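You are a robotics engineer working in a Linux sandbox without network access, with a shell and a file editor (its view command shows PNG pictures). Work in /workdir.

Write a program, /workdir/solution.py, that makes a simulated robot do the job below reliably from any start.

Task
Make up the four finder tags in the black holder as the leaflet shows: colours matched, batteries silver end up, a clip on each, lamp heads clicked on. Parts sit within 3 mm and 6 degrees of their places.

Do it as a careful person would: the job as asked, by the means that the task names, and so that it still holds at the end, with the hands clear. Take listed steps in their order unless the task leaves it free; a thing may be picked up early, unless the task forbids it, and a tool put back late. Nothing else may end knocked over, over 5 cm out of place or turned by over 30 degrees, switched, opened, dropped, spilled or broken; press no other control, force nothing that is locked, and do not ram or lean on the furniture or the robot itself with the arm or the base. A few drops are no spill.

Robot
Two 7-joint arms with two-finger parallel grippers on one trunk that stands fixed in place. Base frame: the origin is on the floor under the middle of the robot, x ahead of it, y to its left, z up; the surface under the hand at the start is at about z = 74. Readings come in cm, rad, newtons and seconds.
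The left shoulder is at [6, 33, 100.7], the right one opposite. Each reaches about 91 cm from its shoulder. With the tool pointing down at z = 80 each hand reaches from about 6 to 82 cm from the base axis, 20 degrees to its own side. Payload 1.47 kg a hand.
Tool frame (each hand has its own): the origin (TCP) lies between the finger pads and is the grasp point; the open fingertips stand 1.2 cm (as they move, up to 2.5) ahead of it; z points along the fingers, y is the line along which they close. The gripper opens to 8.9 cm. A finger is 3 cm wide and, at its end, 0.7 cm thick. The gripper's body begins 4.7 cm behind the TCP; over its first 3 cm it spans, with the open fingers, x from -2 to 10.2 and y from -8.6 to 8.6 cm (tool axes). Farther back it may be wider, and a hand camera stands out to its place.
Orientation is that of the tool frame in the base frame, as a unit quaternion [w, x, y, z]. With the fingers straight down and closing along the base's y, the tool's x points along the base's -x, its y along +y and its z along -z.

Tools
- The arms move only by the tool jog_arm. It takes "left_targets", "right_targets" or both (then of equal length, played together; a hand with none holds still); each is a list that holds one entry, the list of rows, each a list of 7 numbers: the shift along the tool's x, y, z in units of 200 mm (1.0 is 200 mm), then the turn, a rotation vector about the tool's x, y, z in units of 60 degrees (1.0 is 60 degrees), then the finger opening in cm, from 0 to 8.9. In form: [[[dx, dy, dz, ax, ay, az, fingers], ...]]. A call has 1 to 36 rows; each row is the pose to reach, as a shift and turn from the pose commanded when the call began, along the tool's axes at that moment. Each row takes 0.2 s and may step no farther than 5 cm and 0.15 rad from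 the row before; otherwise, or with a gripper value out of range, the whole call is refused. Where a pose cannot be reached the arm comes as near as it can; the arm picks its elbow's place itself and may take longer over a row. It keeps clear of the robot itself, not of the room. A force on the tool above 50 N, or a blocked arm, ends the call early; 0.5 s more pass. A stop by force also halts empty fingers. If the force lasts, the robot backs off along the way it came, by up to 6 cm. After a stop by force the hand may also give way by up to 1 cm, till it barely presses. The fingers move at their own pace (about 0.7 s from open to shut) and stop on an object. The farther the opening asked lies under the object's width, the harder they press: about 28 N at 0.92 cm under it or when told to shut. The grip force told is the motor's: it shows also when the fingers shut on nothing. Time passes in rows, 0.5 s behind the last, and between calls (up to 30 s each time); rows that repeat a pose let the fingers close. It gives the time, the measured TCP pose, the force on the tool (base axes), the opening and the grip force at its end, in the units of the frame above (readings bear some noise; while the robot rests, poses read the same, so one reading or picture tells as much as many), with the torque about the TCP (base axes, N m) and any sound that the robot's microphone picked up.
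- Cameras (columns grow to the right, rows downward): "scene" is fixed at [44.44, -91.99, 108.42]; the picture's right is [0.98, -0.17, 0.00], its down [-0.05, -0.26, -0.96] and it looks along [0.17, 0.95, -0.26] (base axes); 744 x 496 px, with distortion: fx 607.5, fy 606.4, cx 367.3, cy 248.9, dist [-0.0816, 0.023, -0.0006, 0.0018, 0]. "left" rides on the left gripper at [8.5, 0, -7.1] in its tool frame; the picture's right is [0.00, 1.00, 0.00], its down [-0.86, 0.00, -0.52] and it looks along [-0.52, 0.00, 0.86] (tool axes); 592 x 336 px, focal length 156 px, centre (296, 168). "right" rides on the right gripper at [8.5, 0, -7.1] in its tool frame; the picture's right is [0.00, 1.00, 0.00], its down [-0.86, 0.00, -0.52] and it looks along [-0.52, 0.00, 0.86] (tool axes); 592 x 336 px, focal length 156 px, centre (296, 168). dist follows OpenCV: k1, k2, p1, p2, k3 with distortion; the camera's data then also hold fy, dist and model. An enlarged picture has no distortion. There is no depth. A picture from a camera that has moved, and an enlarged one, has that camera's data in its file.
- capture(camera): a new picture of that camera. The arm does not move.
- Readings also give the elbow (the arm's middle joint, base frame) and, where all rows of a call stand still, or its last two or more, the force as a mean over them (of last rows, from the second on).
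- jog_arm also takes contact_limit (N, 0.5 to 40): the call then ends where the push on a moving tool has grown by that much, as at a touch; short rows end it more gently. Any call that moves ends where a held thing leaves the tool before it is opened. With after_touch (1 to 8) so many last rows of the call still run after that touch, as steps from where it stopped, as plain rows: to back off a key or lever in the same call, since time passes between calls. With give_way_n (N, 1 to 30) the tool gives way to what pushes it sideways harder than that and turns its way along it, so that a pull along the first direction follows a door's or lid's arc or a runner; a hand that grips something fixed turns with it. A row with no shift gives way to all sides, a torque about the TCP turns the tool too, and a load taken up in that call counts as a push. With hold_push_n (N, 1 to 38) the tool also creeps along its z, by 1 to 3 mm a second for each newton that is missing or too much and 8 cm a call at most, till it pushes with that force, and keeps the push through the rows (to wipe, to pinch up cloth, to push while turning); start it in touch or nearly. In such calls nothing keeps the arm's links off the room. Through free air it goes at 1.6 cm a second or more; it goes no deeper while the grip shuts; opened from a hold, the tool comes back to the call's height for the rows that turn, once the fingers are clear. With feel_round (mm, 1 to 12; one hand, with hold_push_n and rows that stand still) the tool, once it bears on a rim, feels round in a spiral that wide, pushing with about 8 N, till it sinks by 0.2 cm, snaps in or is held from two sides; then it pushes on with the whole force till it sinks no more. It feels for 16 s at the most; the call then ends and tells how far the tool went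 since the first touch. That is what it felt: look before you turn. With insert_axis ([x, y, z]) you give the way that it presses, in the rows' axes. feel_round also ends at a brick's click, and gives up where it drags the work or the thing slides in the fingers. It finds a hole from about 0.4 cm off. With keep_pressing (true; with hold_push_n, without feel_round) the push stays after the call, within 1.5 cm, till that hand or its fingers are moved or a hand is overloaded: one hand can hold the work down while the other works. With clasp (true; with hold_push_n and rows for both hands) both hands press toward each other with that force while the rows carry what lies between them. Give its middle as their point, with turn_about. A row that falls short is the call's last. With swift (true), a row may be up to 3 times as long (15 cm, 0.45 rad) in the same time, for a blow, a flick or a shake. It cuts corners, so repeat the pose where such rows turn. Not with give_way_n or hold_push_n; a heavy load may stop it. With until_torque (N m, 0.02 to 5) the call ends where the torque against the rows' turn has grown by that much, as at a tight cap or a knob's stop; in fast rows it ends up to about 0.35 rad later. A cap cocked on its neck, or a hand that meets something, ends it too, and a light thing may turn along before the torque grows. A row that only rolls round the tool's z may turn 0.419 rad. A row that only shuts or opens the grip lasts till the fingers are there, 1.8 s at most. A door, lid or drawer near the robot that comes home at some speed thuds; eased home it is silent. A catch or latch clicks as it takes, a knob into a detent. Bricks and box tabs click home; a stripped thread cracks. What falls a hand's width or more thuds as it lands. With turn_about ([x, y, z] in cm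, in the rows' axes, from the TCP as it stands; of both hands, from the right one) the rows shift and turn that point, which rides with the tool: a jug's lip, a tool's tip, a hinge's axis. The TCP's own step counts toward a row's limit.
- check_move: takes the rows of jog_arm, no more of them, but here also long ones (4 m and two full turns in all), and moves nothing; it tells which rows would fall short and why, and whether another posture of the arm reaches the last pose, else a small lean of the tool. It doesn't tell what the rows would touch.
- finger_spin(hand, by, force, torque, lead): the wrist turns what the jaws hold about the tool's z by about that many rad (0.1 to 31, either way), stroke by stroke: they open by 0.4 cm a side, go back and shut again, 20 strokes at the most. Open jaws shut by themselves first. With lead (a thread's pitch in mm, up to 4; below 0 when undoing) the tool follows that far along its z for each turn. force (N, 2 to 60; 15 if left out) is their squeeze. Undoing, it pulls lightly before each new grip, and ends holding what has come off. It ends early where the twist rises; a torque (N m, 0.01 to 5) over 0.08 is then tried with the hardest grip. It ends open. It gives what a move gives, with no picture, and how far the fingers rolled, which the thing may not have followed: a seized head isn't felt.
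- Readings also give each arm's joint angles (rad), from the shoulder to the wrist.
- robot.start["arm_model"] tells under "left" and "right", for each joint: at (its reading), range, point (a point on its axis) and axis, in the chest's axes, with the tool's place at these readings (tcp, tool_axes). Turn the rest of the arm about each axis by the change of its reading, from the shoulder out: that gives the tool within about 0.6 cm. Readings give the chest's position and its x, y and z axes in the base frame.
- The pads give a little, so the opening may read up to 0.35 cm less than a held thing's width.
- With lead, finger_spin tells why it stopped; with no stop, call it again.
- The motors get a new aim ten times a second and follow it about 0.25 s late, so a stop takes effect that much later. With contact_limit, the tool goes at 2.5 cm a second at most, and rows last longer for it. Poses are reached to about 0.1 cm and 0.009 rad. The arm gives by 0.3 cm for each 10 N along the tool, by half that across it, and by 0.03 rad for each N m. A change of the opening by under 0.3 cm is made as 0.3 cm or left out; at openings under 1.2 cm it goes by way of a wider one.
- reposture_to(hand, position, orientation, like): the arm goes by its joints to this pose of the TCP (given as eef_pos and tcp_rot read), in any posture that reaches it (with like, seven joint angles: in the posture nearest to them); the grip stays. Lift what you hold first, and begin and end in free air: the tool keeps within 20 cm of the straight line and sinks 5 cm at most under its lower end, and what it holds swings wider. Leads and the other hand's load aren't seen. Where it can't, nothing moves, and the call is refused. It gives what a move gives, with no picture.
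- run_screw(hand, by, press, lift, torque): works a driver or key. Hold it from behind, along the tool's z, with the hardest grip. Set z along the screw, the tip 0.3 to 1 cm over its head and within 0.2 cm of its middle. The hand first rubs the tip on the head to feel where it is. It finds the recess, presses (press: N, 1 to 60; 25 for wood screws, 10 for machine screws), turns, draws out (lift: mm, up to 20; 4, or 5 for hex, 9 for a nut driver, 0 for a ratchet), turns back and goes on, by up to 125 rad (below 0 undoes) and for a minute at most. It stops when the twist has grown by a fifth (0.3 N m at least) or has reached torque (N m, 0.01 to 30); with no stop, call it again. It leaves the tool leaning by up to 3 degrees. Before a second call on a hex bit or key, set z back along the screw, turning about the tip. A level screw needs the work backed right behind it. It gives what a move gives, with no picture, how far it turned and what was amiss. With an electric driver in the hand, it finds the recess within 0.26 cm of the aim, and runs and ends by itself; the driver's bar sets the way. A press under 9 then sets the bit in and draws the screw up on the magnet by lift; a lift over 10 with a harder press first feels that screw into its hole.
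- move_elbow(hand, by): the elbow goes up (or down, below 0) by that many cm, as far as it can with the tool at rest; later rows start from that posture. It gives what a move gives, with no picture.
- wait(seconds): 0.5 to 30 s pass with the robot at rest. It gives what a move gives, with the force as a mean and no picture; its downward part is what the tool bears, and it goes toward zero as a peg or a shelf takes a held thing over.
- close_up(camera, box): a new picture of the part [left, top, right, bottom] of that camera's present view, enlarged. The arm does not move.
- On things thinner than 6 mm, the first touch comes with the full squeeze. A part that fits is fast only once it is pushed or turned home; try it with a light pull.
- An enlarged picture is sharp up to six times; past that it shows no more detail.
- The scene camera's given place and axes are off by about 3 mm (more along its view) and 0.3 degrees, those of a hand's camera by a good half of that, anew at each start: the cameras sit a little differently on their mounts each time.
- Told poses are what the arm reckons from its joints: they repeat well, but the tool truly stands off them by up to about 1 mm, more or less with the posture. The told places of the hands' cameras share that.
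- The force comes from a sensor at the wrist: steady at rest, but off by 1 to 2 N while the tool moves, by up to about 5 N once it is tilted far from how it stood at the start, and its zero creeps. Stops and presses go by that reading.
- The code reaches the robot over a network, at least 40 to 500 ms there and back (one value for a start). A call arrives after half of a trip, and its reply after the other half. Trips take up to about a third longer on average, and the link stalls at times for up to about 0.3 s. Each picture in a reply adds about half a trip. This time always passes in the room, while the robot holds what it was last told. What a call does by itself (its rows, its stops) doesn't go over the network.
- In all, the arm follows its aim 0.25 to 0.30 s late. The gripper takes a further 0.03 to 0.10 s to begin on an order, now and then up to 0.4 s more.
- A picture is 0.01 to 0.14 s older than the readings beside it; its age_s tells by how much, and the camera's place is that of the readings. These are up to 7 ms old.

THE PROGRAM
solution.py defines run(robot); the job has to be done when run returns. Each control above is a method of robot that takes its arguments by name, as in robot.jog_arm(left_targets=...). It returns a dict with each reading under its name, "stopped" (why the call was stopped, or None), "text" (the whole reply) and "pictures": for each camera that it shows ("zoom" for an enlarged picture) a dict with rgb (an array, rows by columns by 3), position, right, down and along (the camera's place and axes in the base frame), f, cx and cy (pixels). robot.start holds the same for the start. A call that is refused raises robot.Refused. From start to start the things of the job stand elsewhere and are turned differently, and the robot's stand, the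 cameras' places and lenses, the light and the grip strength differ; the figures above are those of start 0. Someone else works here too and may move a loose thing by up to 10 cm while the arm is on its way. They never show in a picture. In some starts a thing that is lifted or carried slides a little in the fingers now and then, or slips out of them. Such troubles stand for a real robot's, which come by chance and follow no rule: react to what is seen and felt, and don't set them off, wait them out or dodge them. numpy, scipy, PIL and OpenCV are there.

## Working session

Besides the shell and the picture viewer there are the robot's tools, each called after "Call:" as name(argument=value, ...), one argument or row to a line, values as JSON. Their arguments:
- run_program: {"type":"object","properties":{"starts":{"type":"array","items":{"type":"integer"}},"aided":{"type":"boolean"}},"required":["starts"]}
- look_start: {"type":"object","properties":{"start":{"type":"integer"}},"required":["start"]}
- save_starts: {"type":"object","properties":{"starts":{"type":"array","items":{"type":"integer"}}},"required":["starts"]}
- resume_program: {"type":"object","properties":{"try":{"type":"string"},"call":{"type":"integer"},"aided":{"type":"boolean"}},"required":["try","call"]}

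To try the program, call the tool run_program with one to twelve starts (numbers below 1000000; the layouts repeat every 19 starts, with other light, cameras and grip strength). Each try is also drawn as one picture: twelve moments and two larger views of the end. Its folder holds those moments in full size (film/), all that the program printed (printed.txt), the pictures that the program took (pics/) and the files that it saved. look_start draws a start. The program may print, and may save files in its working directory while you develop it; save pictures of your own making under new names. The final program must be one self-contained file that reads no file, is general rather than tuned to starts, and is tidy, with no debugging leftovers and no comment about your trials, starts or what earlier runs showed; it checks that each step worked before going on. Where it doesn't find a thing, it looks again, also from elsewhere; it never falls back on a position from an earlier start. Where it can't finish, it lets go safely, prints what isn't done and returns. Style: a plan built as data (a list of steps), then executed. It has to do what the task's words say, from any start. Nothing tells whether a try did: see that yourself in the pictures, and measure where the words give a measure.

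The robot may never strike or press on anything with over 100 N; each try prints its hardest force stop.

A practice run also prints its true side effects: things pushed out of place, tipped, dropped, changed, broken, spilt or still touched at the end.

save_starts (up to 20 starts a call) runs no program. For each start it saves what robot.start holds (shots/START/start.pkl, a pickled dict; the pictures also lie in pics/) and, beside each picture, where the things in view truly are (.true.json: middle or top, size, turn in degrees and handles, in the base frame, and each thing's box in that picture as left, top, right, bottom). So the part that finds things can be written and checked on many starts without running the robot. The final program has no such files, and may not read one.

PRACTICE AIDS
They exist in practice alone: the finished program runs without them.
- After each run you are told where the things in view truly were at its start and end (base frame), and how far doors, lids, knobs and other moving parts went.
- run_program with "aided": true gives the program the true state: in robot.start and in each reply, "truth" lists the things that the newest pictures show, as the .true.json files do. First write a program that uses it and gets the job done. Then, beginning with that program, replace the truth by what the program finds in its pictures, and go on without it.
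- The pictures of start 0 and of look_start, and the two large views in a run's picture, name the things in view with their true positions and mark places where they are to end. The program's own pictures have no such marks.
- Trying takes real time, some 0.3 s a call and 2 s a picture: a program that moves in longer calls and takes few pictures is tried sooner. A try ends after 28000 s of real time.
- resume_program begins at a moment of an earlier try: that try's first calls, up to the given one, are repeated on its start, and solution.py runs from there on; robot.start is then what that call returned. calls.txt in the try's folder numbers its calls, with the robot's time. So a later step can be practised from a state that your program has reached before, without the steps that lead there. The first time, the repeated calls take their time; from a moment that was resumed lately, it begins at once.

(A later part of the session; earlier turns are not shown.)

Call:
run_program(
  starts=[148,149,150,151,152,153,154,155,156,157,158,159],
)

```text
start 148: the program ran to its end; ended at 1001 s after 519 calls; force stops 0; side effects: none; picture: runs/034_start148/film.png
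truly, at the start (base frame, cm): tag barrel middle [40.8, -8.2, 77.2], turned 69.0 degrees; battery middle [46.1, 8.3, 76.7], turned -90.0 degrees; parcel clip middle [32.8, -28.1, 74.4], turned 147.0 degrees; tag barrel middle [38.8, 11.0, 77.2], turned 180.0 degrees; battery middle [46.1, 3.1, 76.7], turned -90.0 degrees; parcel clip middle [54.3, -33.8, 74.4], turned -109.0 degrees; tag barrel middle [45.2, 18.7, 77.2], turned -167.0 degrees; battery middle [46.1, -2.1, 76.7], turned -90.0 degrees; parcel clip middle [39.7, -40.7, 74.4], turned 3.0 degrees; tag barrel middle [65.0, 11.1, 77.2], turned -40.0 degrees; battery middle [46.1, -7.3, 76.7], turned -90.0 degrees; parcel clip middle [34.5, -21.2, 74.4], turned 75.0 degrees; lamp head middle [32.6, -34.4, 75.3], turned 8.0 degrees; lamp head middle [51.5, -17.0, 75.3], turned -17.0 degrees; lamp head middle [34.5, -13.3, 75.3], turned 175.0 degrees; lamp head middle [42.3, -15.3, 75.3], turned -91.0 degrees
truly, at the end (base frame, cm): tag barrel middle [57.1, -4.6, 77.8], turned 68.0 degrees; parcel clip middle [57.0, -17.0, 78.7], turned -91.0 degrees; tag barrel middle [57.1, -10.8, 77.8], turned 179.0 degrees; parcel clip middle [57.0, -10.8, 78.7], turned -91.0 degrees; tag barrel middle [57.1, -17.1, 77.8], turned 151.0 degrees; parcel clip middle [57.0, -23.3, 78.7], turned -91.0 degrees; tag barrel middle [57.1, -23.3, 77.8], turned -85.0 degrees; battery middle [57.1, -10.8, 79.6], turned -100.0 degrees; parcel clip middle [56.9, -4.7, 78.7], turned -91.0 degrees; lamp head middle [57.1, -4.6, 82.5], turned 120.0 degrees; lamp head middle [57.1, -10.8, 82.5], turned 177.0 degrees; lamp head middle [57.1, -17.1, 82.5], turned -165.0 degrees; lamp head middle [57.1, -23.3, 82.5], turned 179.0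 degrees; tag leaflet middle [80.9, -16.3, 87.3], turned -108.0 degrees; white plug middle [33.6, 33.0, 74.5], turned -180.0 degrees; yellow plug middle [41.8, 37.7, 74.6], turned -180.0 degrees
All four tags are made up.

start 149: the program ran to its end; ended at 908 s after 522 calls; force stops 0; side effects: none; picture: runs/034_start149/film.png
truly, at the start (base frame, cm): tag barrel middle [38.5, 14.0, 77.2], turned 71.0 degrees; battery middle [46.1, 23.3, 76.7], turned -90.0 degrees; parcel clip middle [42.5, 19.4, 74.4], turned 3.0 degrees; tag barrel middle [54.3, 25.5, 77.2], turned 119.0 degrees; battery middle [46.1, 18.1, 76.7], turned -90.0 degrees; parcel clip middle [39.1, -16.7, 74.4], turned -60.0 degrees; tag barrel middle [49.1, 10.4, 77.2], turned -80.0 degrees; battery middle [46.1, 12.9, 76.7], turned -90.0 degrees; parcel clip middle [36.1, -7.8, 74.4], turned -61.0 degrees; tag barrel middle [49.6, 3.3, 77.2], turned -10.0 degrees; battery middle [46.1, 7.7, 76.7], turned -90.0 degrees; parcel clip middle [32.0, -23.5, 74.4], turned -83.0 degrees; lamp head middle [50.8, 18.3, 75.3], turned 29.0 degrees; lamp head middle [61.1, -22.2, 75.3], turned -60.0 degrees; lamp head middle [55.0, -18.4, 75.3], turned 103.0 degrees; lamp head middle [40.0, 3.7, 75.3], turned -100.0 degrees
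truly, at the end (base frame, cm): tag barrel middle [57.1, 10.3, 77.8], turned 78.0 degrees; parcel clip middle [57.1, -8.3, 78.7], turned -90.0 degrees; tag barrel middle [57.1, 4.1, 77.8], turned 110.0 degrees; parcel clip middle [57.0, 4.1, 78.7], turned -91.0 degrees; tag barrel middle [57.1, -2.1, 77.8], turned -80.0 degrees; parcel clip middle [57.0, 10.3, 78.7], turned -91.0 degrees; tag barrel middle [57.2, -8.3, 77.8], turned -10.0 degrees; parcel clip middle [57.0, -2.1, 78.7], turned -90.0 degrees; lamp head middle [57.1, 10.3, 82.5], turned -175.0 degrees; lamp head middle [57.1, 4.1, 82.5], turned 166.0 degrees; lamp head middle [57.1, -2.1, 82.5], turned -75.0 degrees; lamp head middle [57.2, -8.3, 82.5], turned -150.0 degrees; steel roller middle [50.7, -45.0, 76.4], turned 0.0 degrees; tag leaflet middle [73.9, 6.3, 87.3], turned -88.0 degrees; brake roller middle [56.5, -45.0, 76.4], turned 0.0 degrees
the red lamp head has been moved; trying again
the left arm was stopped: stopped in row 5 (left hand): the held thing left the tool; the commanded ; trying again
All four tags are made up.

start 150: the program ran to its end; ended at 1054 s after 574 calls; force stops 0; side effects: none; picture: runs/034_start150/film.png
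truly, at the start (base frame, cm): tag barrel middle [47.5, -13.3, 77.2], turned -178.0 degrees; battery middle [46.1, 8.3, 76.7], turned -90.0 degrees; parcel clip middle [38.3, -36.8, 74.4], turned 94.0 degrees; tag barrel middle [55.5, 14.1, 77.2], turned -121.0 degrees; battery middle [46.1, 3.1, 76.7], turned -90.0 degrees; parcel clip middle [47.7, -39.1, 74.6], turned -162.0 degrees; tag barrel middle [37.1, -5.6, 77.2], turned -87.0 degrees; battery middle [46.1, -2.1, 76.7], turned -90.0 degrees; parcel clip middle [50.7, -9.3, 75.2], turned -34.0 degrees; tag barrel middle [48.1, -17.6, 77.2], turned 41.0 degrees; battery middle [46.1, -7.3, 76.7], turned -90.0 degrees; parcel clip middle [37.6, -14.4, 74.4], turned -31.0 degrees; lamp head middle [33.4, -31.8, 75.3], turned -43.0 degrees; lamp head middle [31.3, -40.6, 75.3], turned -44.0 degrees; lamp head middle [35.6, 4.7, 75.3], turned 124.0 degrees; lamp head middle [41.6, -25.6, 75.3], turned 51.0 degrees
truly, at the end (base frame, cm): tag barrel middle [57.1, -4.7, 77.8], turned -176.0 degrees; parcel clip middle [57.0, -10.9, 78.7], turned -88.0 degrees; tag barrel middle [57.1, -10.9, 77.8], turned -120.0 degrees; parcel clip middle [57.0, -17.1, 78.7], turned -90.0 degrees; tag barrel middle [57.1, -17.1, 77.8], turned -88.0 degrees; parcel clip middle [57.0, -23.3, 78.7], turned -90.0 degrees; tag barrel middle [57.1, -23.3, 77.8], turned 40.0 degrees; parcel clip middle [57.0, -4.7, 78.7], turned -89.0 degrees; lamp head middle [57.1, -4.8, 82.6], turned 119.0 degrees; lamp head middle [57.1, -10.9, 82.5], turned 177.0 degrees; lamp head middle [57.1, -17.1, 82.5], turned -76.0 degrees; lamp head middle [57.1, -23.3, 82.5], turned -94.0 degrees; tag leaflet middle [78.8, -7.1, 87.3], turned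 -74.0 degrees; white plug middle [33.6, 33.0, 74.5], turned -180.0 degrees; yellow plug middle [41.8, 37.7, 74.6], turned -180.0 degrees; red plug middle [50.0, 36.8, 74.6], turned -180.0 degrees
All four tags are made up.

start 151: the program ran to its end; ended at 1052 s after 560 calls; force stops 0; side effects: none; picture: runs/034_start151/film.png
truly, at the start (base frame, cm): tag barrel middle [42.2, 0.0, 77.2], turned 102.0 degrees; battery middle [56.1, 8.3, 76.7], turned -90.0 degrees; parcel clip middle [45.5, -18.6, 74.4], turned -178.0 degrees; tag barrel middle [73.7, 11.3, 77.2], turned -77.0 degrees; battery middle [56.1, 3.1, 76.7], turned -90.0 degrees; parcel clip middle [51.0, 5.3, 75.2], turned -169.0 degrees; tag barrel middle [42.8, -25.1, 77.2], turned -8.0 degrees; battery middle [56.1, -2.1, 76.7], turned -90.0 degrees; parcel clip middle [62.6, -35.0, 74.4], turned -55.0 degrees; tag barrel middle [64.7, 3.3, 77.2], turned -165.0 degrees; battery middle [56.1, -7.3, 76.7], turned -90.0 degrees; parcel clip middle [58.5, -15.5, 74.4], turned 176.0 degrees; lamp head middle [45.6, -6.8, 75.3], turned 146.0 degrees; lamp head middle [52.1, -13.4, 75.3], turned 73.0 degrees; lamp head middle [48.3, -31.3, 75.3], turned -80.0 degrees; lamp head middle [44.4, -39.6, 75.3], turned 121.0 degrees
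truly, at the end (base frame, cm): tag barrel middle [67.1, -4.6, 77.8], turned 102.0 degrees; parcel clip middle [67.0, -10.9, 78.7], turned -91.0 degrees; tag barrel middle [67.1, -10.9, 77.8], turned -78.0 degrees; parcel clip middle [67.0, -23.2, 78.7], turned -89.0 degrees; tag barrel middle [67.1, -17.1, 77.8], turned -7.0 degrees; parcel clip middle [67.0, -17.0, 78.7], turned -90.0 degrees; tag barrel middle [67.1, -23.2, 77.8], turned -166.0 degrees; parcel clip middle [67.0, -4.6, 78.7], turned -89.0 degrees; lamp head middle [67.1, -4.6, 82.5], turned 134.0 degrees; lamp head middle [67.1, -10.9, 82.5], turned -90.0 degrees; lamp head middle [67.1, -17.1, 82.5], turned -90.0 degrees; lamp head middle [67.1, -23.2, 82.5], turned 151.0 degrees; tag leaflet middle [82.6, -21.2, 87.3], turned -97.0 degrees; white plug middle [43.6, 33.0, 74.5], turned -180.0 degrees; yellow plug middle [51.8, 37.7, 74.6], turned -180.0 degrees; green plug middle [47.7, 23.6, 74.5], turned -180.0 degrees
the clip does not lie as it did; trying again
the clip does not sit in the blue tag; trying again
All four tags are made up.

start 152: the program ran to its end; ended at 898 s after 501 calls; force stops 0; side effects: none; picture: runs/034_start152/film.png
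truly, at the start (base frame, cm): tag barrel middle [53.3, 4.1, 77.2], turned -170.0 degrees; battery middle [61.1, 8.3, 76.7], turned -90.0 degrees; parcel clip middle [52.0, -15.2, 74.4], turned 47.0 degrees; tag barrel middle [57.3, -14.7, 77.2], turned 84.0 degrees; battery middle [61.1, 3.1, 76.7], turned -90.0 degrees; parcel clip middle [54.8, -38.1, 74.4], turned -170.0 degrees; tag barrel middle [52.2, -21.5, 77.2], turned 20.0 degrees; battery middle [61.1, -2.1, 76.7], turned -90.0 degrees; parcel clip middle [73.7, -34.4, 74.4], turned -156.0 degrees; tag barrel middle [68.9, 4.3, 77.2], turned -70.0 degrees; battery middle [61.1, -7.3, 76.7], turned -90.0 degrees; parcel clip middle [47.8, -20.2, 74.4], turned -129.0 degrees; lamp head middle [50.4, -7.2, 75.3], turned 26.0 degrees; lamp head middle [63.7, -16.3, 75.3], turned -120.0 degrees; lamp head middle [52.8, -27.7, 75.3], turned 33.0 degrees; lamp head middle [64.5, -10.3, 75.3], turned -158.0 degrees
truly, at the end (base frame, cm): tag barrel middle [72.1, -4.7, 77.8], turned -140.0 degrees; battery middle [72.2, -23.3, 79.6], turned -90.0 degrees; parcel clip middle [72.0, -4.6, 78.7], turned -90.0 degrees; tag barrel middle [72.1, -10.8, 77.8], turned 84.0 degrees; battery middle [72.2, -17.1, 79.6], turned -87.0 degrees; parcel clip middle [72.0, -23.2, 78.7], turned -90.0 degrees; tag barrel middle [72.1, -17.1, 77.8], turned 20.0 degrees; battery middle [72.2, -4.6, 79.6], turned -99.0 degrees; parcel clip middle [71.9, -10.8, 78.7], turned -91.0 degrees; tag barrel middle [72.1, -23.3, 77.8], turned -71.0 degrees; battery middle [72.1, -10.9, 79.6], turned -99.0 degrees; parcel clip middle [72.0, -17.1, 78.7], turned -91.0 degrees; lamp head middle [72.1, -4.7, 82.5], turned 91.0 degrees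; lamp head middle [72.1, -10.8, 82.5], turned 166.0 degrees; lamp head middle [72.1, -17.1, 82.5], turned -92.0 degrees; lamp head middle [72.1, -23.3, 82.5], turned -149.0 degrees
the red lamp head has been moved; trying again
All four tags are made up.

start 153: the program ran to its end; ended at 1295 s after 587 calls; force stops 0; side effects: none; picture: runs/034_start153/film.png
truly, at the start (base frame, cm): tag barrel middle [67.2, -1.9, 77.2], turned -130.0 degrees; battery middle [61.1, 18.3, 76.7], turned -90.0 degrees; parcel clip middle [66.5, 2.7, 75.2], turned 27.0 degrees; tag barrel middle [64.4, 8.0, 77.2], turned -5.0 degrees; battery middle [61.1, 13.1, 76.7], turned -90.0 degrees; parcel clip middle [46.6, 0.8, 74.4], turned 28.0 degrees; tag barrel middle [63.6, 27.8, 77.2], turned 99.0 degrees; battery middle [61.1, 7.9, 76.7], turned -90.0 degrees; parcel clip middle [52.3, -23.9, 74.4], turned -144.0 degrees; tag barrel middle [48.8, -13.7, 77.2], turned 130.0 degrees; battery middle [61.1, 2.7, 76.7], turned -90.0 degrees; parcel clip middle [63.5, -14.4, 75.7], turned 43.0 degrees; lamp head middle [54.4, 2.4, 75.3], turned -28.0 degrees; lamp head middle [71.0, -22.6, 75.3], turned -40.0 degrees; lamp head middle [52.0, -6.4, 75.3], turned 119.0 degrees; lamp head middle [63.3, -6.8, 75.3], turned -139.0 degrees
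truly, at the end (base frame, cm): tag barrel middle [72.1, 5.3, 77.8], turned -130.0 degrees; battery middle [72.1, -13.4, 79.6], turned -73.0 degrees; parcel clip middle [72.0, -7.0, 78.7], turned -91.0 degrees; tag barrel middle [72.1, -0.8, 77.8], turned -7.0 degrees; parcel clip middle [72.0, 5.3, 78.7], turned -89.0 degrees; tag barrel middle [72.1, -7.1, 77.8], turned 114.0 degrees; parcel clip middle [72.0, -0.8, 78.7], turned -89.0 degrees; tag barrel middle [72.1, -13.3, 77.8], turned 131.0 degrees; parcel clip middle [71.9, -13.3, 78.7], turned -89.0 degrees; lamp head middle [72.1, 5.3, 82.5], turned -149.0 degrees; lamp head middle [72.1, -0.8, 82.5], turned 165.0 degrees; lamp head middle [72.1, -7.1, 82.5], turned 165.0 degrees; lamp head middle [72.1, -13.4, 82.6], turned -166.0 degrees
All four tags are made up.

start 154: the program ran to its end; ended at 1000 s after 572 calls; force stops 0; side effects: none; picture: runs/034_start154/film.png
truly, at the start (base frame, cm): tag barrel middle [53.7, 1.5, 77.2], turned 35.0 degrees; battery middle [51.1, 23.3, 76.7], turned -90.0 degrees; parcel clip middle [42.9, 21.4, 74.4], turned 20.0 degrees; tag barrel middle [48.2, 31.8, 77.2], turned -41.0 degrees; battery middle [51.1, 18.1, 76.7], turned -90.0 degrees; parcel clip middle [62.4, 17.9, 74.4], turned -31.0 degrees; tag barrel middle [67.0, -21.6, 77.2], turned -87.0 degrees; battery middle [51.1, 12.9, 76.7], turned -90.0 degrees; parcel clip middle [36.1, -20.1, 74.4], turned 100.0 degrees; tag barrel middle [57.8, 23.0, 77.2], turned 132.0 degrees; battery middle [51.1, 7.7, 76.7], turned -90.0 degrees; parcel clip middle [56.8, -26.3, 74.4], turned -132.0 degrees; lamp head middle [42.5, -24.0, 75.3], turned 60.0 degrees; lamp head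 middle [54.7, 6.5, 75.2], turned -31.0 degrees; lamp head middle [44.9, 2.4, 75.3], turned 114.0 degrees; lamp head middle [37.3, -11.7, 75.3], turned 108.0 degrees
truly, at the end (base frame, cm): tag barrel middle [62.1, 10.3, 77.8], turned 38.0 degrees; battery middle [62.2, -8.3, 79.6], turned -78.0 degrees; parcel clip middle [62.0, 4.0, 78.7], turned -91.0 degrees; tag barrel middle [62.1, 4.1, 77.8], turned -41.0 degrees; parcel clip middle [62.0, 10.3, 78.7], turned -89.0 degrees; tag barrel middle [62.1, -2.1, 77.8], turned -88.0 degrees; parcel clip middle [61.9, -2.1, 78.7], turned -90.0 degrees; tag barrel middle [62.1, -8.3, 77.8], turned 146.0 degrees; parcel clip middle [62.0, -8.4, 78.7], turned -91.0 degrees; lamp head middle [62.1, 10.3, 82.5], turned 150.0 degrees; lamp head middle [62.1, 4.1, 82.6], turned 155.0 degrees; lamp head middle [62.1, -2.1, 82.5], turned -151.0 degrees; lamp head middle [62.1, -8.3, 82.6], turned -117.0 degrees; white plug middle [38.6, 48.0, 74.5], turned -180.0 degrees; yellow plug middle [46.8, 52.7, 74.6], turned -180.0 degrees; green plug middle [42.7, 38.6, 74.5], turned -180.0 degrees
the right arm was stopped: stopped in row 9 (right hand): the held thing left the tool; the commande; trying again
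the blue lamp head has been moved; trying again
All four tags are made up.

start 155: the program ran to its end; ended at 987 s after 523 calls; force stops 0; side effects: none; picture: runs/034_start155/film.png
truly, at the start (base frame, cm): tag barrel middle [35.2, 11.3, 77.2], turned 30.0 degrees; battery middle [46.1, 8.3, 76.7], turned -90.0 degrees; parcel clip middle [63.1, -36.9, 74.4], turned -89.0 degrees; tag barrel middle [48.0, -15.4, 77.2], turned 164.0 degrees; battery middle [46.1, 3.1, 76.7], turned -90.0 degrees; parcel clip middle [49.0, -35.8, 74.6], turned -49.0 degrees; tag barrel middle [44.8, -10.6, 77.2], turned 37.0 degrees; battery middle [46.1, -2.1, 76.7], turned -90.0 degrees; parcel clip middle [33.5, -13.1, 74.4], turned -2.0 degrees; tag barrel middle [35.2, -4.8, 77.2], turned -169.0 degrees; battery middle [46.1, -7.3, 76.7], turned -90.0 degrees; parcel clip middle [62.0, -29.5, 74.4], turned 63.0 degrees; lamp head middle [34.5, -30.9, 75.3], turned 0.0 degrees; lamp head middle [35.3, -39.3, 75.3], turned 127.0 degrees; lamp head middle [37.9, -20.8, 75.3], turned 114.0 degrees; lamp head middle [43.4, -40.3, 75.3], turned 81.0 degrees
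truly, at the end (base frame, cm): tag barrel middle [57.1, -4.7, 77.8], turned 30.0 degrees; parcel clip middle [57.0, -11.0, 78.7], turned -92.0 degrees; tag barrel middle [57.1, -10.9, 77.8], turned 163.0 degrees; parcel clip middle [57.0, -23.3, 78.7], turned -90.0 degrees; tag barrel middle [57.1, -17.1, 77.8], turned 53.0 degrees; parcel clip middle [57.0, -4.7, 78.7], turned -89.0 degrees; tag barrel middle [57.1, -23.3, 77.8], turned 161.0 degrees; parcel clip middle [57.0, -17.0, 78.7], turned -89.0 degrees; lamp head middle [57.1, -4.7, 82.6], turned 119.0 degrees; lamp head middle [57.1, -10.9, 82.5], turned -180.0 degrees; lamp head middle [57.1, -17.1, 82.5], turned -89.0 degrees; lamp head middle [57.1, -23.3, 82.5], turned -147.0 degrees; tag leaflet middle [79.8, -13.1, 87.3], turned -84.0 degrees; white plug middle [33.6, 33.0, 74.5], turned 180.0 degrees; yellow plug middle [41.8, 37.6, 74.6], turned 180.0 degrees; red plug middle [50.0, 36.8, 74.6], turned 180.0 degrees
All four tags are made up.

start 156: the program ran to its end; ended at 1052 s after 519 calls; force stops 0; side effects: none; picture: runs/034_start156/film.png
truly, at the start (base frame, cm): tag barrel middle [65.6, 17.1, 77.2], turned 119.0 degrees; battery middle [51.1, 18.3, 76.7], turned -90.0 degrees; parcel clip middle [56.8, 12.4, 74.4], turned 82.0 degrees; tag barrel middle [44.9, -6.7, 77.2], turned 152.0 degrees; battery middle [51.1, 13.1, 76.7], turned -90.0 degrees; parcel clip middle [69.0, -19.3, 74.4], turned -43.0 degrees; tag barrel middle [47.5, -13.3, 77.2], turned -163.0 degrees; battery middle [51.1, 7.9, 76.7], turned -90.0 degrees; parcel clip middle [50.4, -3.6, 74.4], turned 21.0 degrees; tag barrel middle [43.9, 1.2, 77.2], turned -12.0 degrees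; battery middle [51.1, 2.7, 76.7], turned -90.0 degrees; parcel clip middle [65.3, -26.7, 74.4], turned -89.0 degrees; lamp head middle [38.8, -13.1, 75.3], turned -89.0 degrees; lamp head middle [40.6, -26.0, 75.3], turned 161.0 degrees; lamp head middle [47.1, -26.4, 75.3], turned -112.0 degrees; lamp head middle [46.3, -19.5, 75.3], turned -133.0 degrees
truly, at the end (base frame, cm): tag barrel middle [62.1, 5.3, 77.8], turned 119.0 degrees; battery middle [62.2, -13.3, 79.6], turned -108.0 degrees; parcel clip middle [62.0, 5.3, 78.7], turned -89.0 degrees; tag barrel middle [62.1, -0.9, 77.8], turned 158.0 degrees; battery middle [62.1, -7.1, 79.6], turned -84.0 degrees; parcel clip middle [62.0, -7.1, 78.7], turned -91.0 degrees; tag barrel middle [62.1, -7.1, 77.8], turned -162.0 degrees; battery middle [62.1, -0.9, 79.6], turned -84.0 degrees; parcel clip middle [61.9, -0.9, 78.7], turned -91.0 degrees; tag barrel middle [62.1, -13.3, 77.8], turned -12.0 degrees; parcel clip middle [62.0, -13.3, 78.7], turned -90.0 degrees; lamp head middle [62.1, 5.3, 82.5], turned 150.0 degrees; lamp head middle [62.1, -0.9, 82.5], turned -151.0 degrees; lamp head middle [62.1, -7.1, 82.5], turned -63.0 degrees; lamp head middle [62.1, -13.3, 82.5], turned -46.0 degrees; white plug middle [38.6, 43.0, 74.5], turned 180.0 degrees
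All four tags are made up.

start 157: the program ran to its end; ended at 1198 s after 621 calls; force stops 0; side effects: none; picture: runs/034_start157/film.png
truly, at the start (base frame, cm): tag barrel middle [40.4, 12.1, 77.2], turned 89.0 degrees; battery middle [46.1, 23.3, 76.7], turned -90.0 degrees; parcel clip middle [43.3, 1.4, 74.4], turned 109.0 degrees; tag barrel middle [35.0, 23.1, 77.2], turned -152.0 degrees; battery middle [46.1, 18.1, 76.7], turned -90.0 degrees; parcel clip middle [36.0, 16.2, 74.4], turned -70.0 degrees; tag barrel middle [38.4, -4.9, 77.2], turned -129.0 degrees; battery middle [46.1, 12.9, 76.7], turned -90.0 degrees; parcel clip middle [59.7, -18.0, 74.4], turned -168.0 degrees; tag barrel middle [32.0, -4.4, 77.2], turned 1.0 degrees; battery middle [46.1, 7.7, 76.7], turned -90.0 degrees; parcel clip middle [32.0, -22.2, 74.4], turned -167.0 degrees; lamp head middle [55.1, -23.8, 75.3], turned -102.0 degrees; lamp head middle [40.0, -25.4, 75.3], turned 125.0 degrees; lamp head middle [34.3, -14.0, 75.3], turned -16.0 degrees; lamp head middle [39.2, -20.0, 75.3], turned -130.0 degrees
truly, at the end (base frame, cm): tag barrel middle [57.1, 10.3, 77.8], turned 87.0 degrees; battery middle [57.1, -8.3, 79.6], turned -99.0 degrees; parcel clip middle [57.0, 10.3, 78.7], turned -90.0 degrees; tag barrel middle [57.0, 4.1, 77.8], turned -152.0 degrees; parcel clip middle [57.0, -2.1, 78.7], turned -89.0 degrees; tag barrel middle [57.1, -2.1, 77.8], turned -129.0 degrees; battery middle [57.0, 4.1, 79.6], turned -144.0 degrees; parcel clip middle [56.9, 4.2, 78.7], turned -89.0 degrees; tag barrel middle [57.1, -8.3, 77.8], turned 2.0 degrees; parcel clip middle [57.0, -8.3, 78.7], turned -91.0 degrees; lamp head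 middle [57.1, 10.3, 82.5], turned 148.0 degrees; lamp head middle [33.8, -33.5, 75.3], turned 132.0 degrees; lamp head middle [57.1, -2.1, 82.5], turned 150.0 degrees; lamp head middle [57.1, -8.3, 82.5], turned -135.0 degrees; white plug middle [33.6, 48.0, 74.5], turned -180.0 degrees; yellow plug middle [41.8, 52.7, 74.6], turned -180.0 degrees
the right arm was stopped: stopped in row 8 (right hand): the held thing left the tool; the commande; trying again
no lamp head for the yellow tag is to be seen
no lamp head for the yellow tag is to be seen
Not done: lamp head of the yellow tag

start 158: the program ran to its end; ended at 902 s after 502 calls; force stops 0; side effects: none; picture: runs/034_start158/film.png
truly, at the start (base frame, cm): tag barrel middle [31.9, 27.8, 77.2], turned 158.0 degrees; battery middle [46.1, 18.3, 76.7], turned -90.0 degrees; parcel clip middle [42.5, -4.5, 74.4], turned 100.0 degrees; tag barrel middle [51.1, 3.6, 77.2], turned 143.0 degrees; battery middle [46.1, 13.1, 76.7], turned -90.0 degrees; parcel clip middle [31.6, -11.9, 74.4], turned 15.0 degrees; tag barrel middle [51.1, 13.9, 77.2], turned -82.0 degrees; battery middle [46.1, 7.9, 76.7], turned -90.0 degrees; parcel clip middle [32.5, -20.8, 74.4], turned 118.0 degrees; tag barrel middle [32.9, 14.8, 77.2], turned -175.0 degrees; battery middle [46.1, 2.7, 76.7], turned -90.0 degrees; parcel clip middle [35.1, 5.4, 74.4], turned 58.0 degrees; lamp head middle [52.1, -5.2, 75.3], turned -96.0 degrees; lamp head middle [37.6, -7.6, 75.3], turned -106.0 degrees; lamp head middle [50.2, -18.5, 75.3], turned 65.0 degrees; lamp head middle [39.9, -18.0, 75.3], turned 87.0 degrees
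truly, at the end (base frame, cm): tag barrel middle [57.1, 5.3, 77.8], turned 158.0 degrees; parcel clip middle [57.0, 5.3, 78.7], turned -89.0 degrees; tag barrel middle [57.1, -0.9, 77.8], turned 143.0 degrees; parcel clip middle [57.0, -7.0, 78.7], turned -89.0 degrees; tag barrel middle [57.1, -7.1, 77.8], turned -82.0 degrees; parcel clip middle [56.9, -13.4, 78.7], turned -91.0 degrees; tag barrel middle [57.1, -13.3, 77.8], turned -176.0 degrees; parcel clip middle [57.0, -0.8, 78.7], turned -91.0 degrees; lamp head middle [57.1, 5.3, 82.5], turned 62.0 degrees; lamp head middle [57.1, -0.9, 82.5], turned -150.0 degrees; lamp head middle [57.1, -7.1, 82.6], turned -166.0 degrees; lamp head middle [57.1, -13.3, 82.5], turned -150.0 degrees; steel roller middle [50.7, -50.0, 76.4], turned 0.0 degrees; tag leaflet middle [74.7, -6.3, 87.3], turned -83.0 degrees; brake roller middle [56.5, -50.0, 76.4], turned 0.0 degrees
All four tags are made up.

start 159: the program ran to its end; ended at 893 s after 528 calls; force stops 0; side effects: none; picture: runs/034_start159/film.png
truly, at the start (base frame, cm): tag barrel middle [55.4, 16.6, 77.2], turned 89.0 degrees; battery middle [61.1, 28.3, 76.7], turned -90.0 degrees; parcel clip middle [79.8, -14.4, 74.4], turned -91.0 degrees; tag barrel middle [52.3, 22.6, 77.2], turned 73.0 degrees; battery middle [61.1, 23.1, 76.7], turned -90.0 degrees; parcel clip middle [54.5, -11.5, 74.4], turned -43.0 degrees; tag barrel middle [47.3, -11.9, 77.2], turned -54.0 degrees; battery middle [61.1, 17.9, 76.7], turned -90.0 degrees; parcel clip middle [47.8, 13.4, 74.4], turned 145.0 degrees; tag barrel middle [54.1, -6.1, 77.2], turned 119.0 degrees; battery middle [61.1, 12.7, 76.7], turned -90.0 degrees;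 parcel clip middle [66.9, -2.3, 74.4], turned -14.0 degrees; lamp head middle [47.7, -21.2, 75.3], turned -166.0 degrees; lamp head middle [77.0, -19.6, 75.3], turned 10.0 degrees; lamp head middle [66.4, 4.5, 75.3], turned -82.0 degrees; lamp head middle [55.7, 1.3, 75.3], turned -116.0 degrees
truly, at the end (base frame, cm): parcel clip middle [71.9, -3.2, 78.7], turned -90.0 degrees; tag barrel middle [72.1, 9.1, 77.8], turned 75.0 degrees; parcel clip middle [72.0, 3.0, 78.7], turned -89.0 degrees; tag barrel middle [72.1, 3.0, 77.8], turned -54.0 degrees; tag barrel middle [72.1, -3.2, 77.8], turned 119.0 degrees; lamp head middle [72.1, 3.0, 82.6], turned -175.0 degrees; lamp head middle [72.1, -3.2, 82.5], turned -150.0 degrees; tag leaflet middle [88.8, 13.1, 87.3], turned -93.0 degrees; green plug middle [52.7, 43.6, 74.5], turned -180.0 degrees
All four tags are made up.
```

View /workdir/runs/034_start157/film.png

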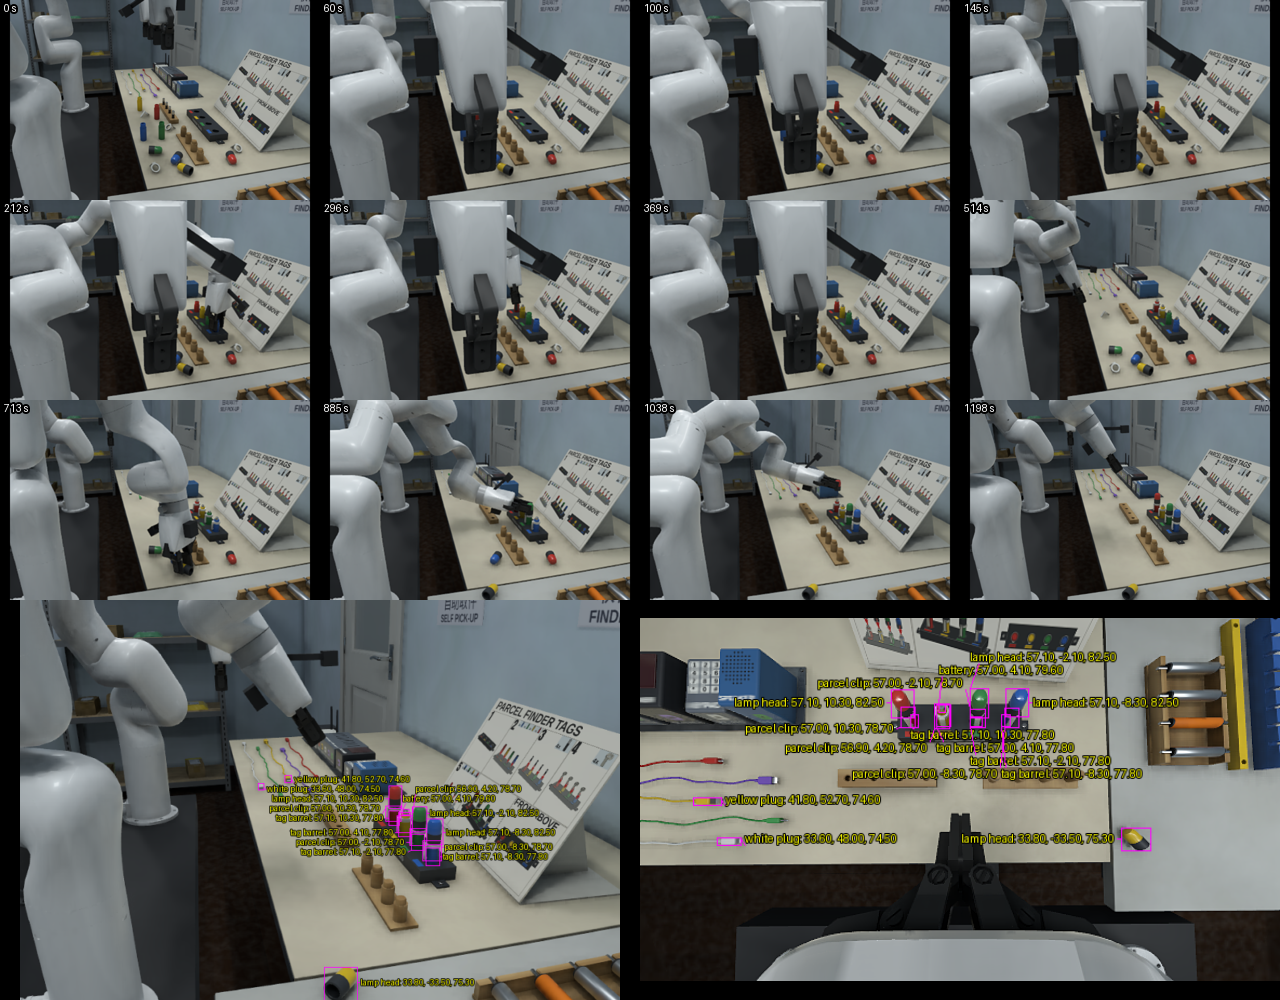

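View /workdir/runs/034_start159/film.png

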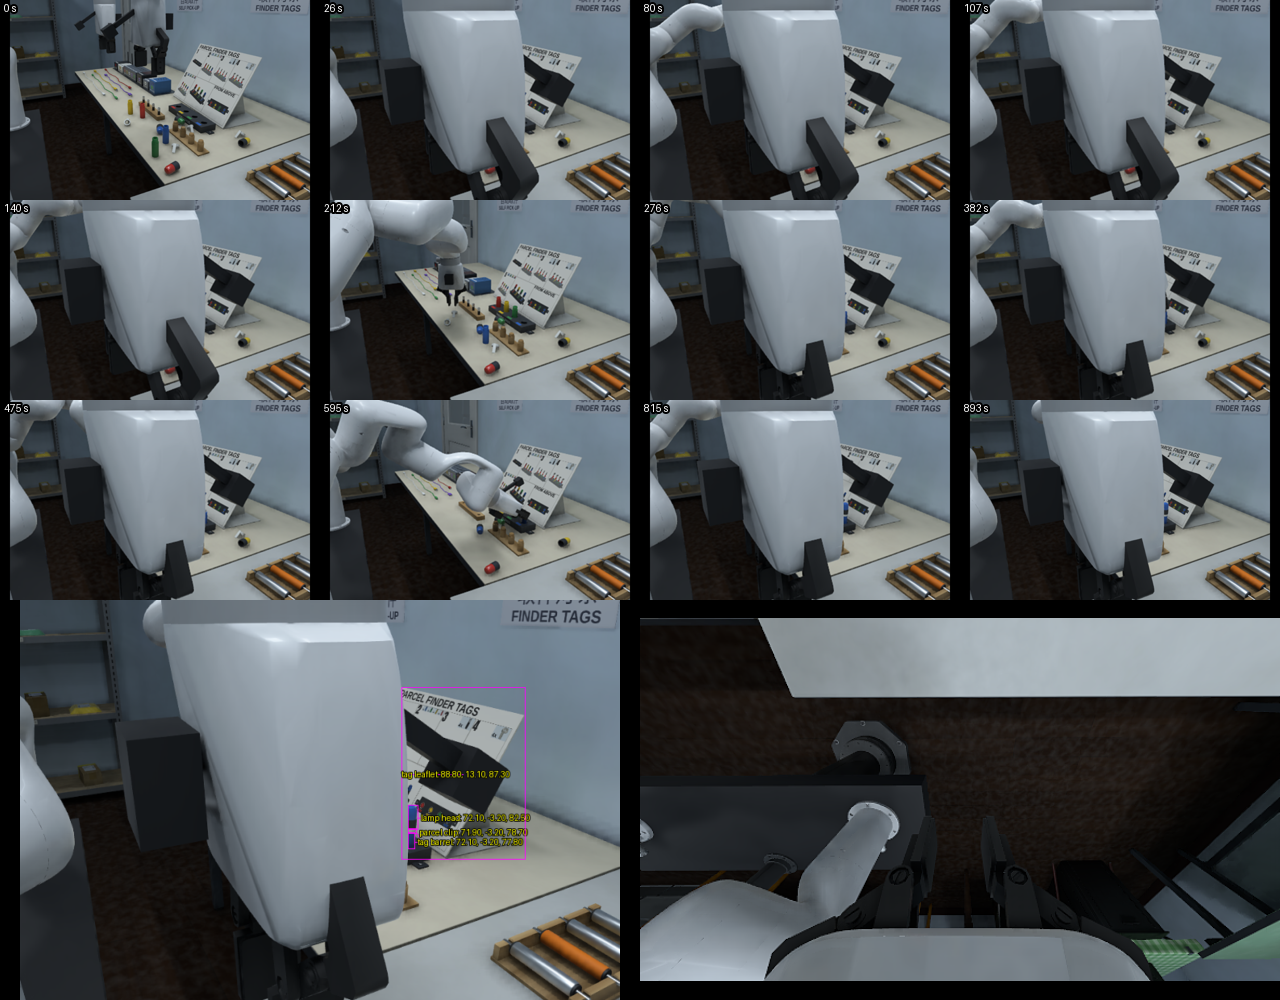

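```bash
cd /workdir && cat runs/034_start157/printed.txt; grep -n -i 'left the tool' runs/034_start157/calls.txt | cut -c1-300; wc -l runs/034_start157/calls.txt; ls runs/034_start157/pics | grep png | tail -70 | tr '\n' ' '; cat src/g_bench.py
```

```text
the right arm was stopped: stopped in row 8 (right hand): the held thing left the tool; the commande; trying again
no lamp head for the yellow tag is to be seen
no lamp head for the yellow tag is to be seen
Not done: lamp head of the yellow tag
621 runs/034_start157/calls.txt
477_zoom.png 480_zoom.png 482_zoom.png 485_zoom.png 487_zoom.png 489_zoom.png 491_zoom.png 493_right.png 494_zoom.png 497_zoom.png 499_zoom.png 501_zoom.png 502_zoom.png 505_zoom.png 511_zoom.png 519_zoom.png 524_left.png 525_zoom.png 528_zoom.png 531_zoom.png 535_zoom.png 536_zoom.png 539_zoom.png 545_zoom.png 553_zoom.png 559_right.png 560_zoom.png 563_zoom.png 565_zoom.png 568_zoom.png 576_zoom.png 578_zoom.png 580_right.png 581_zoom.png 584_zoom.png 586_zoom.png 589_zoom.png 590_zoom.png 593_zoom.png 601_zoom.png 610_zoom.png 612_zoom.png 614_zoom.png 616_zoom.png 618_zoom.png 620_zoom.png 623_zoom.png 625_zoom.png 627_zoom.png 629_zoom.png 631_zoom.png 633_zoom.png 636_zoom.png 638_zoom.png 641_zoom.png 643_zoom.png 646_zoom.png 648_zoom.png 650_zoom.png 653_zoom.png 655_zoom.png 657_zoom.png 659_zoom.png 661_zoom.png 664_zoom.png 666_zoom.png 668_zoom.png 670_zoom.png 672_zoom.png 674_zoom.png 

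# ---------------------------------------------------------------- knowing the table and moving over it

SURVEY_SPOTS = ((0, 26), (-16, 26), (0, 3), (-16, 3), (-16, -20), (0, -20))
SURVEY_SHIFTS = ((0, 0, 0), (-3, -14, 0), (-3, 14, 0), (5, 0, 0))
LOOKING_DOWN = frame(-EZ) @ turn(EY * 20 * DEG)
Load = namedtuple("Load", "part at width")


def box_round(point, radius):
    return point + radius * lattice(*[(-1, 1)] * 3) * 0.8


class Bench:
    """The two arms, and what is known of the things on the table."""

    def __init__(self, robot):
        self.robot = robot
        self.arms = [Arm(robot, side) for side in ("left", "right")]
        self.arm = self.load = self.ground = None
        self.holder, self.rack = Thing("holder", HOLDER), Thing("battery rack", RACK)
        self.fixtures = [self.holder, self.rack, Thing("peg board", PEG_BOARD)]
        self.parts = [Thing(f"{colour} {kind.name}", kind.shape, colour)
                      for kind in (BARRELS, HEADS) for colour in COLOURS]
        self.parts += [Thing(kind.name, kind.shape) for kind in (BATTERIES, CLIPS) for _ in COLOURS]

    def things(self, *without):
        return [thing for thing in self.fixtures + self.parts if thing.at is not None and thing not in without]

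    def terrain(self, *without):
        return Terrain(self.ground, self.things(*without))

    def lose(self, part):
        note("lost", part.name)  #dev
        if part.at is not None:
            part.last_seen = part.middle
        part.at, part.sure, part.tag = None, False, None

    # ---- moving

    def park(self, arm):
        arm.reposture(pose((25, 0, 102) + 55 * arm.outward, frame(-EZ)))

    def rise(self):
        """Straight up, till the hand may swing about freely."""
        arm = self.arm
        lift = max(self.terrain().lift(arm.tool[None], self.carried())[0] + 6,
                   self.ground.level + 16 - apply(arm.tool, self.carried())[:, 2].min())
        if lift > 0.5:
            arm.go(shifted(arm.tool, lift * EZ), pace=4.0, loosely=True)

    def use(self, arm):
        """Only one arm is over the table at a time.  Its camera is calibrated when it first gets there."""
        if arm is self.arm:
            return
        if self.arm:
            self.rise()
            self.park(self.arm)
        self.arm = arm
        if not arm.calibrated:
            self.travel(pose(self.holder.at[:3, 3] + (-17, 0, 22) + 18 * arm.outward, LOOKING_DOWN), loosely=True)
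            arm.calibrate()
            arm.tint = arm.view().tint_at(apply(self.holder.at, lattice(np.arange(-20, 4, 0.5), range(-20, 21), [0])))

    def carried(self):
        """Points on the hand and on what it holds, in the tool's frame."""
        points = hand_points(round(max(self.arm.opening, self.arm.width), 1))
        return np.vstack([points, apply(self.load.at, self.load.part.shape.points)]) if self.load else points

    def tallest(self):
        """How high a part may stand that someone has put in the way; a load is carried no higher than need be."""
        if not self.load:
            return BARREL_TOP
        return max((BARREL_TOP if part.at is None else part.points[:, 2].max() - self.ground.level
                    for part in self.parts if not part.tag and part is not self.load.part), default=0)

    def route(self, target):
        """Poses that lead to right above the target, at the lowest safe height."""
        arm, points = self.arm, self.carried()
        joints = arm.chain.solve(np.array([arm.tool, shifted(target, 3 * EZ)]))[0]
        distance, swing = gap(arm.tool, target)[0], np.abs(joints[1] - joints[0])
        shares = np.linspace(0, 1, int(max(distance / 2.5, swing.max() / 0.15)) + 2)
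        route = np.array([between(arm.tool, target, share) for share in shares])
        if swing[6] > 1.5 or swing[4] > 0.8:
            swung = arm.chain.forward(joints[0] + np.outer(shares, joints[1] - joints[0]))[0]
            route[1:-1, :3, :3] = swung[1:-1, :3, :3]
        unknown = self.tallest() if np.linalg.norm((target - arm.tool)[:2, 3]) > 12 else 0
        heights = route[:, 2, 3] + np.maximum(self.terrain().lift(route, points, unknown), 0)
        heights = np.max([heights, np.r_[heights[1:], 0], np.r_[0, heights[:-1]]], axis=0)
        route[:, 2, 3] = np.minimum(np.maximum.accumulate(heights), np.maximum.accumulate(heights[::-1])[::-1])
        return route

    def travel(self, target, loosely=False):
        """Up, across and down to the target.  A long way with an empty hand is gone by the joints."""
        arm = self.arm
        joints = arm.chain.solve(shifted(target, 3 * EZ)[None])[0][0]
        awkward = abs(arm.joints[2]) > 0.5 or abs(joints[0] - arm.joints[0]) > 0.45 or abs(joints[6]) > 2.2
        pace = 2.5 if self.load else 4.0
        if self.load or not awkward or gap(arm.tool, target)[0] < 3:
            with contextlib.suppress(FellShort):
                arm.go(*self.route(target), target, pace=pace)
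                return
            note("  fell short; swing")  #dev
        self.swing_over(target)
        arm.go(*self.route(target), target, pace=pace, loosely=loosely)

    def swing_over(self, target):
        """Get into the usual posture, in free air above the target."""
        self.rise()
        lift = max(self.route(target)[:, 2, 3].max() + 5 - target[2, 3],
                   self.ground.level + 16 - apply(target, self.carried())[:, 2].min())
        inward = unit((self.arm.chain.points[0] - target[:3, 3]) * (1, 1, 0))
        for more in (0, 7, 14):
            above = np.array([shifted(target, (lift + more) * EZ + back * inward) for back in range(0, 25, 4)])
            with contextlib.suppress(self.robot.Refused):
                self.arm.reposture(above[np.isfinite(self.arm.chain.solve(above)[1]).argmax()])
                return
            note("  swing refused")  #dev

    # ---- looking

    def viewpoint(self, point, distance, slants, target=None, unlike=None):
        """An arm and its tool pose for a look at a point, from a direction unlike a given one.

        How a fitted clip is turned shows best from the side of its tail.
        """
        lines = [np.sin(slant) * heading(angle) - np.cos(slant) * EZ for slant in np.array(slants) * DEG
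                 for angle in (np.arange(0, 360, 30) * DEG if slant else [0])]
        others = self.things(target)
        tools, costs = [], []
        for line in lines:
            eye = point - distance * line
            cost = 2 * abs(angle_between(line, -EZ) - slants[0] * DEG)
            if target:
                hiders = in_the_way(eye, point, target.shape.radius, others)
                cost += 6 * (1 - unhidden(eye, target.points[::23], hiders).mean())
            if target and target.tag and target.shape is CLIP:
                cost += 12 * max(abs(line @ self.holder.at[:3, 1]) - 0.3, 0)
            if unlike is not None:
                cost += 8 * max(40 * DEG - angle_between(line, unlike), 0)
            for roll, lean in itertools.product(np.arange(-90, 91, 30) * DEG, (8 * DEG, 24 * DEG)):
                rotation = frame(line, heading(roll)) @ turn(EY * lean)
                tools.append(pose(eye - rotation @ MOUNT[:3, 3], rotation))
                costs.append(cost + 0.8 * abs(roll) + 0.5 * lean)
        tools, costs = np.array(tools), np.array(costs)
        points = hand_points(WIDEST)[::3]
        costs += slant_cost(tools) + 20 * np.maximum(self.terrain().lift(tools, points), 0)
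        costs += 20 * np.maximum(self.ground.level + 7.5 - tools[:, 2, 3] - 2.5 * tools[:, 2, 2], 0)
        totals = np.array([costs + arm.chain.solve(tools)[1] + 1.5 * (arm is not self.arm) for arm in self.arms])
        side, best = np.unravel_index(totals.argmin(), totals.shape)
        if totals[side, best] > 25:
            raise OutOfReach("there is no place to look from")
        return self.arms[side], tools[best]

    def look_from(self, arm, tool):
        self.use(arm)
        self.travel(tool, loosely=True)

    def look_down(self, spots, size):
        """Views from high above of the stretches of table round some spots, as far as they can be reached."""
        for spot in spots:
            with contextlib.suppress(OutOfReach):
                self.look_from(*self.viewpoint(spot, 30, (0, 12, 24)))
                yield self.arm.view(spot + lattice([-size[0], size[0]], [-size[1], size[1]], [0]))

    def close_views(self, point, radius, target=None, slants=(25, 12, 38, 0)):
        """Two enlarged views of a place, from different sides."""
        views = []
        for _ in range(2):
            unlike = unit(point - views[0].eye) if views else None
            self.look_from(*self.viewpoint(point, 19.5, slants, target, unlike))
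            views.append(self.arm.view(box_round(point, radius)))
        return views

    def inspect(self, part):
        """Look closely at how a loose part lies; returns whether it is there."""
        spot, others, views = part.middle, self.things(part), []
        with contextlib.suppress(OutOfReach):
            views = self.close_views(spot, part.shape.radius + 1.5, part)
        quality, at = pin_down(part, views, spot, self.ground.level, others)
        if views and quality < CLEAR_FIT:
            quality, at = max((quality, at), judge(part, views, part.at, ANYHOW, 0.3, others), key=lambda item: item[0])
        if part.shape is CLIP and quality > FAIR_FIT:
            quality, at, plain = find_tail(part, views, at, others)
            if not plain:
                views += self.close_views(spot, part.shape.radius + 1.5, part, slants=(50, 38, 25))
                quality, at, _ = find_tail(part, views, at, others)
        note("inspect", part.name, quality, at)  #dev
        if quality > FAIR_FIT:
            part.at, part.sure = at, True
        else:
            self.lose(part)
        return part.at is not None

    def find(self, like, views, low, high):
        """Search a region for the missing parts like this one, and look closely where the views leave a doubt."""
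        missing = [part for part in self.parts if part.name == like.name and part.at is None]
        ground, top = self.ground, self.holder.points
        spots = spots_of(like, views, low, high, ground.level, ground, self.things())[:6 + 2 * len(missing)]
        spots += spots_of(like, views, top.min(axis=0), top.max(axis=0), top[:, 2].max(), ground, self.things())[:3]
        doubtful = []
        for spot in spots:
            quality, at = pin_down(like, views, spot, ground.level, self.things())
            note("find", like.name, spot, quality)  #dev
            if quality > CLEAR_FIT:
                missing.pop(0).at = at
            elif quality > 0.35:
                doubtful.append((quality, at))
            if not missing:
                return
        for _, at in sorted(doubtful, key=lambda item: -item[0])[:len(missing) + 2]:
            if missing and all(np.linalg.norm(apply(at, like.shape.middle) - part.middle) > 0.8
                               for part in self.parts if part.at is not None):
                missing[0].at = at
                if self.inspect(missing[0]):
                    missing.pop(0)
                else:
                    missing[0].last_seen = None

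    def find_holder(self):
        """Find the holder roughly in the first pictures, or else in new ones from elsewhere."""
        views = [arm.first_view for arm in self.arms]
        for arm, y in zip(self.arms[::-1] * 2 + [None], (-5, 10, -30, 35, None)):
            if self.place_holder(views, (25, -55), (95, 55)):
                return
            if arm:
                arm.reposture(pose((45, y, START_LEVEL + 28), LOOKING_DOWN))
                views = [arm.view()]
                self.park(arm)
        raise Trouble("the holder is not to be seen")

    def place_holder(self, views, low, high):
        quality, at = search(self.holder, views, headings(HOLDER, np.eye(4), 4 * DEG), np.r_[low[:2], START_LEVEL],
                             np.r_[high[:2], START_LEVEL], 0.6, (1, 1, 0.3, 0.001, 0.001, 0.5), [])
        note("holder", quality, at)  #dev
        if quality > FAIR_FIT:
            self.holder.at = pose(at[:3, 3], frame(EZ, at[:3, 0]))
        return quality > FAIR_FIT

    def survey(self, shift=(0, 0, 0)):
        """Look over the whole table; the first time, also chart it."""
        spots = apply(self.holder.at, [(x, y, 0) for x, y in SURVEY_SPOTS]) + shift
        low, high = spots.min(axis=0) - (14, 14, 0), spots.max(axis=0) + (16, 22, 0)
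        views, wide = [], []
        for view in self.look_down(spots, (14, 25)):
            views.append(view)
            if not self.ground.charted and view.eye[0] > spots[:, 0].mean():
                wide.append(self.arm.view())
        if self.ground.charted:
            self.take_stock(views, low, high)
            return
        if not self.place_holder(views, low, high):
            self.holder.at = None
            raise Trouble("the holder is not where it seemed to be")
        self.ground = Ground(self.holder)
        self.find_boards(views, low, high)
        self.ground.chart(views + wide, self.things())
        self.take_stock(views, low, high)
        self.ground.chart(views + wide, self.things())

    def take_stock(self, views, low, high):
        """Keep what still lies as known in these views, and search a region for the rest."""
        self.find_boards(views, low, high)
        for part in self.gone(views):
            self.lose(part)
        self.find_racked_batteries(views)
        for part in {part.name: part for part in self.parts if part.at is None}.values():
            self.find(part, views, low, high)

    def find_boards(self, views, low, high):
        """The battery rack and the peg board, unless they are seen to stand where they did."""
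        spread, level = (1, 1, 0.05, 0.002, 0.002, 0.5), self.ground.level
        for board in self.fixtures[1:]:
            known = self.things(board)
            if board.at is None or judge(board, views, board.at, spread, 0.2, known)[0] < FAIR_FIT:
                quality, at = search(board, views, headings(board.shape, np.eye(4), 5 * DEG)[:36],
                                     np.r_[low[:2], level], np.r_[high[:2], level], 0.5, spread, known, tries=3)
                note(board.name, quality, at)  #dev
                board.at = at if quality > (FAIR_FIT if board.at is None else CLEAR_FIT) else board.at

    def find_racked_batteries(self, views):
        batteries = [part for part in self.parts if part.shape is BATTERY]
        for y in ROW_PLACES if self.rack.at is not None else ():
            place = self.rack.at @ pose((0, y, RACK_FLOOR))
            missing = [part for part in batteries if part.at is None]
            if missing and all(part.at is None or shape_gap(BATTERY, part.at, place)[0] > 1 for part in batteries):
                flipped = place @ pose(BATTERY_TOP * EZ, turn(EX * np.pi))
                quality, at = best_fit(missing[0], views, (place, flipped), (0.1, 0.1, 0.05, 0.04, 0.04, 1), 0.15,
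                                       self.things())
                note("racked", quality, at)  #dev
                missing[0].at = at if quality > 0.4 else None

    def gone(self, views):
        """The loose parts in whose places the views show something else."""
        gone = []
        for part in self.parts:
            if part.at is not None and not part.tag:
                near = [view for view in views if view.scale(part.middle) > 6]
                paints, count = agreement(part, part.at, near, self.things(part))
                if count > 12 and paints < 0.3: note("  weak", part.name, paints, count)  #dev
                if count > 22 and paints < (0.1 if part.colour else -0.5):
                    gone.append(part)
        return gone

    def review(self):
        """Check in a wide view that the loose parts round the hand still lie where they did."""
        gone = self.gone([self.arm.view()])
        for part in gone:
            self.lose(part)
        if gone:
            raise Trouble(f"the {gone[0].name} has been moved")

    def find_lost(self):
        """Look for the parts that have gone, first round where they were and then everywhere."""
        for part in self.parts:
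            if part.at is None and part.last_seen is not None:
                spot, part.last_seen = np.r_[part.last_seen[:2], self.ground.level], None
                views = list(self.look_down(spot + lattice([-3], [-7, 7], [0]), (15, 22)))
                self.take_stock(views, spot - (15, 20, 0), spot + (15, 20, 0))
                if part.at is None:
                    self.survey()
```

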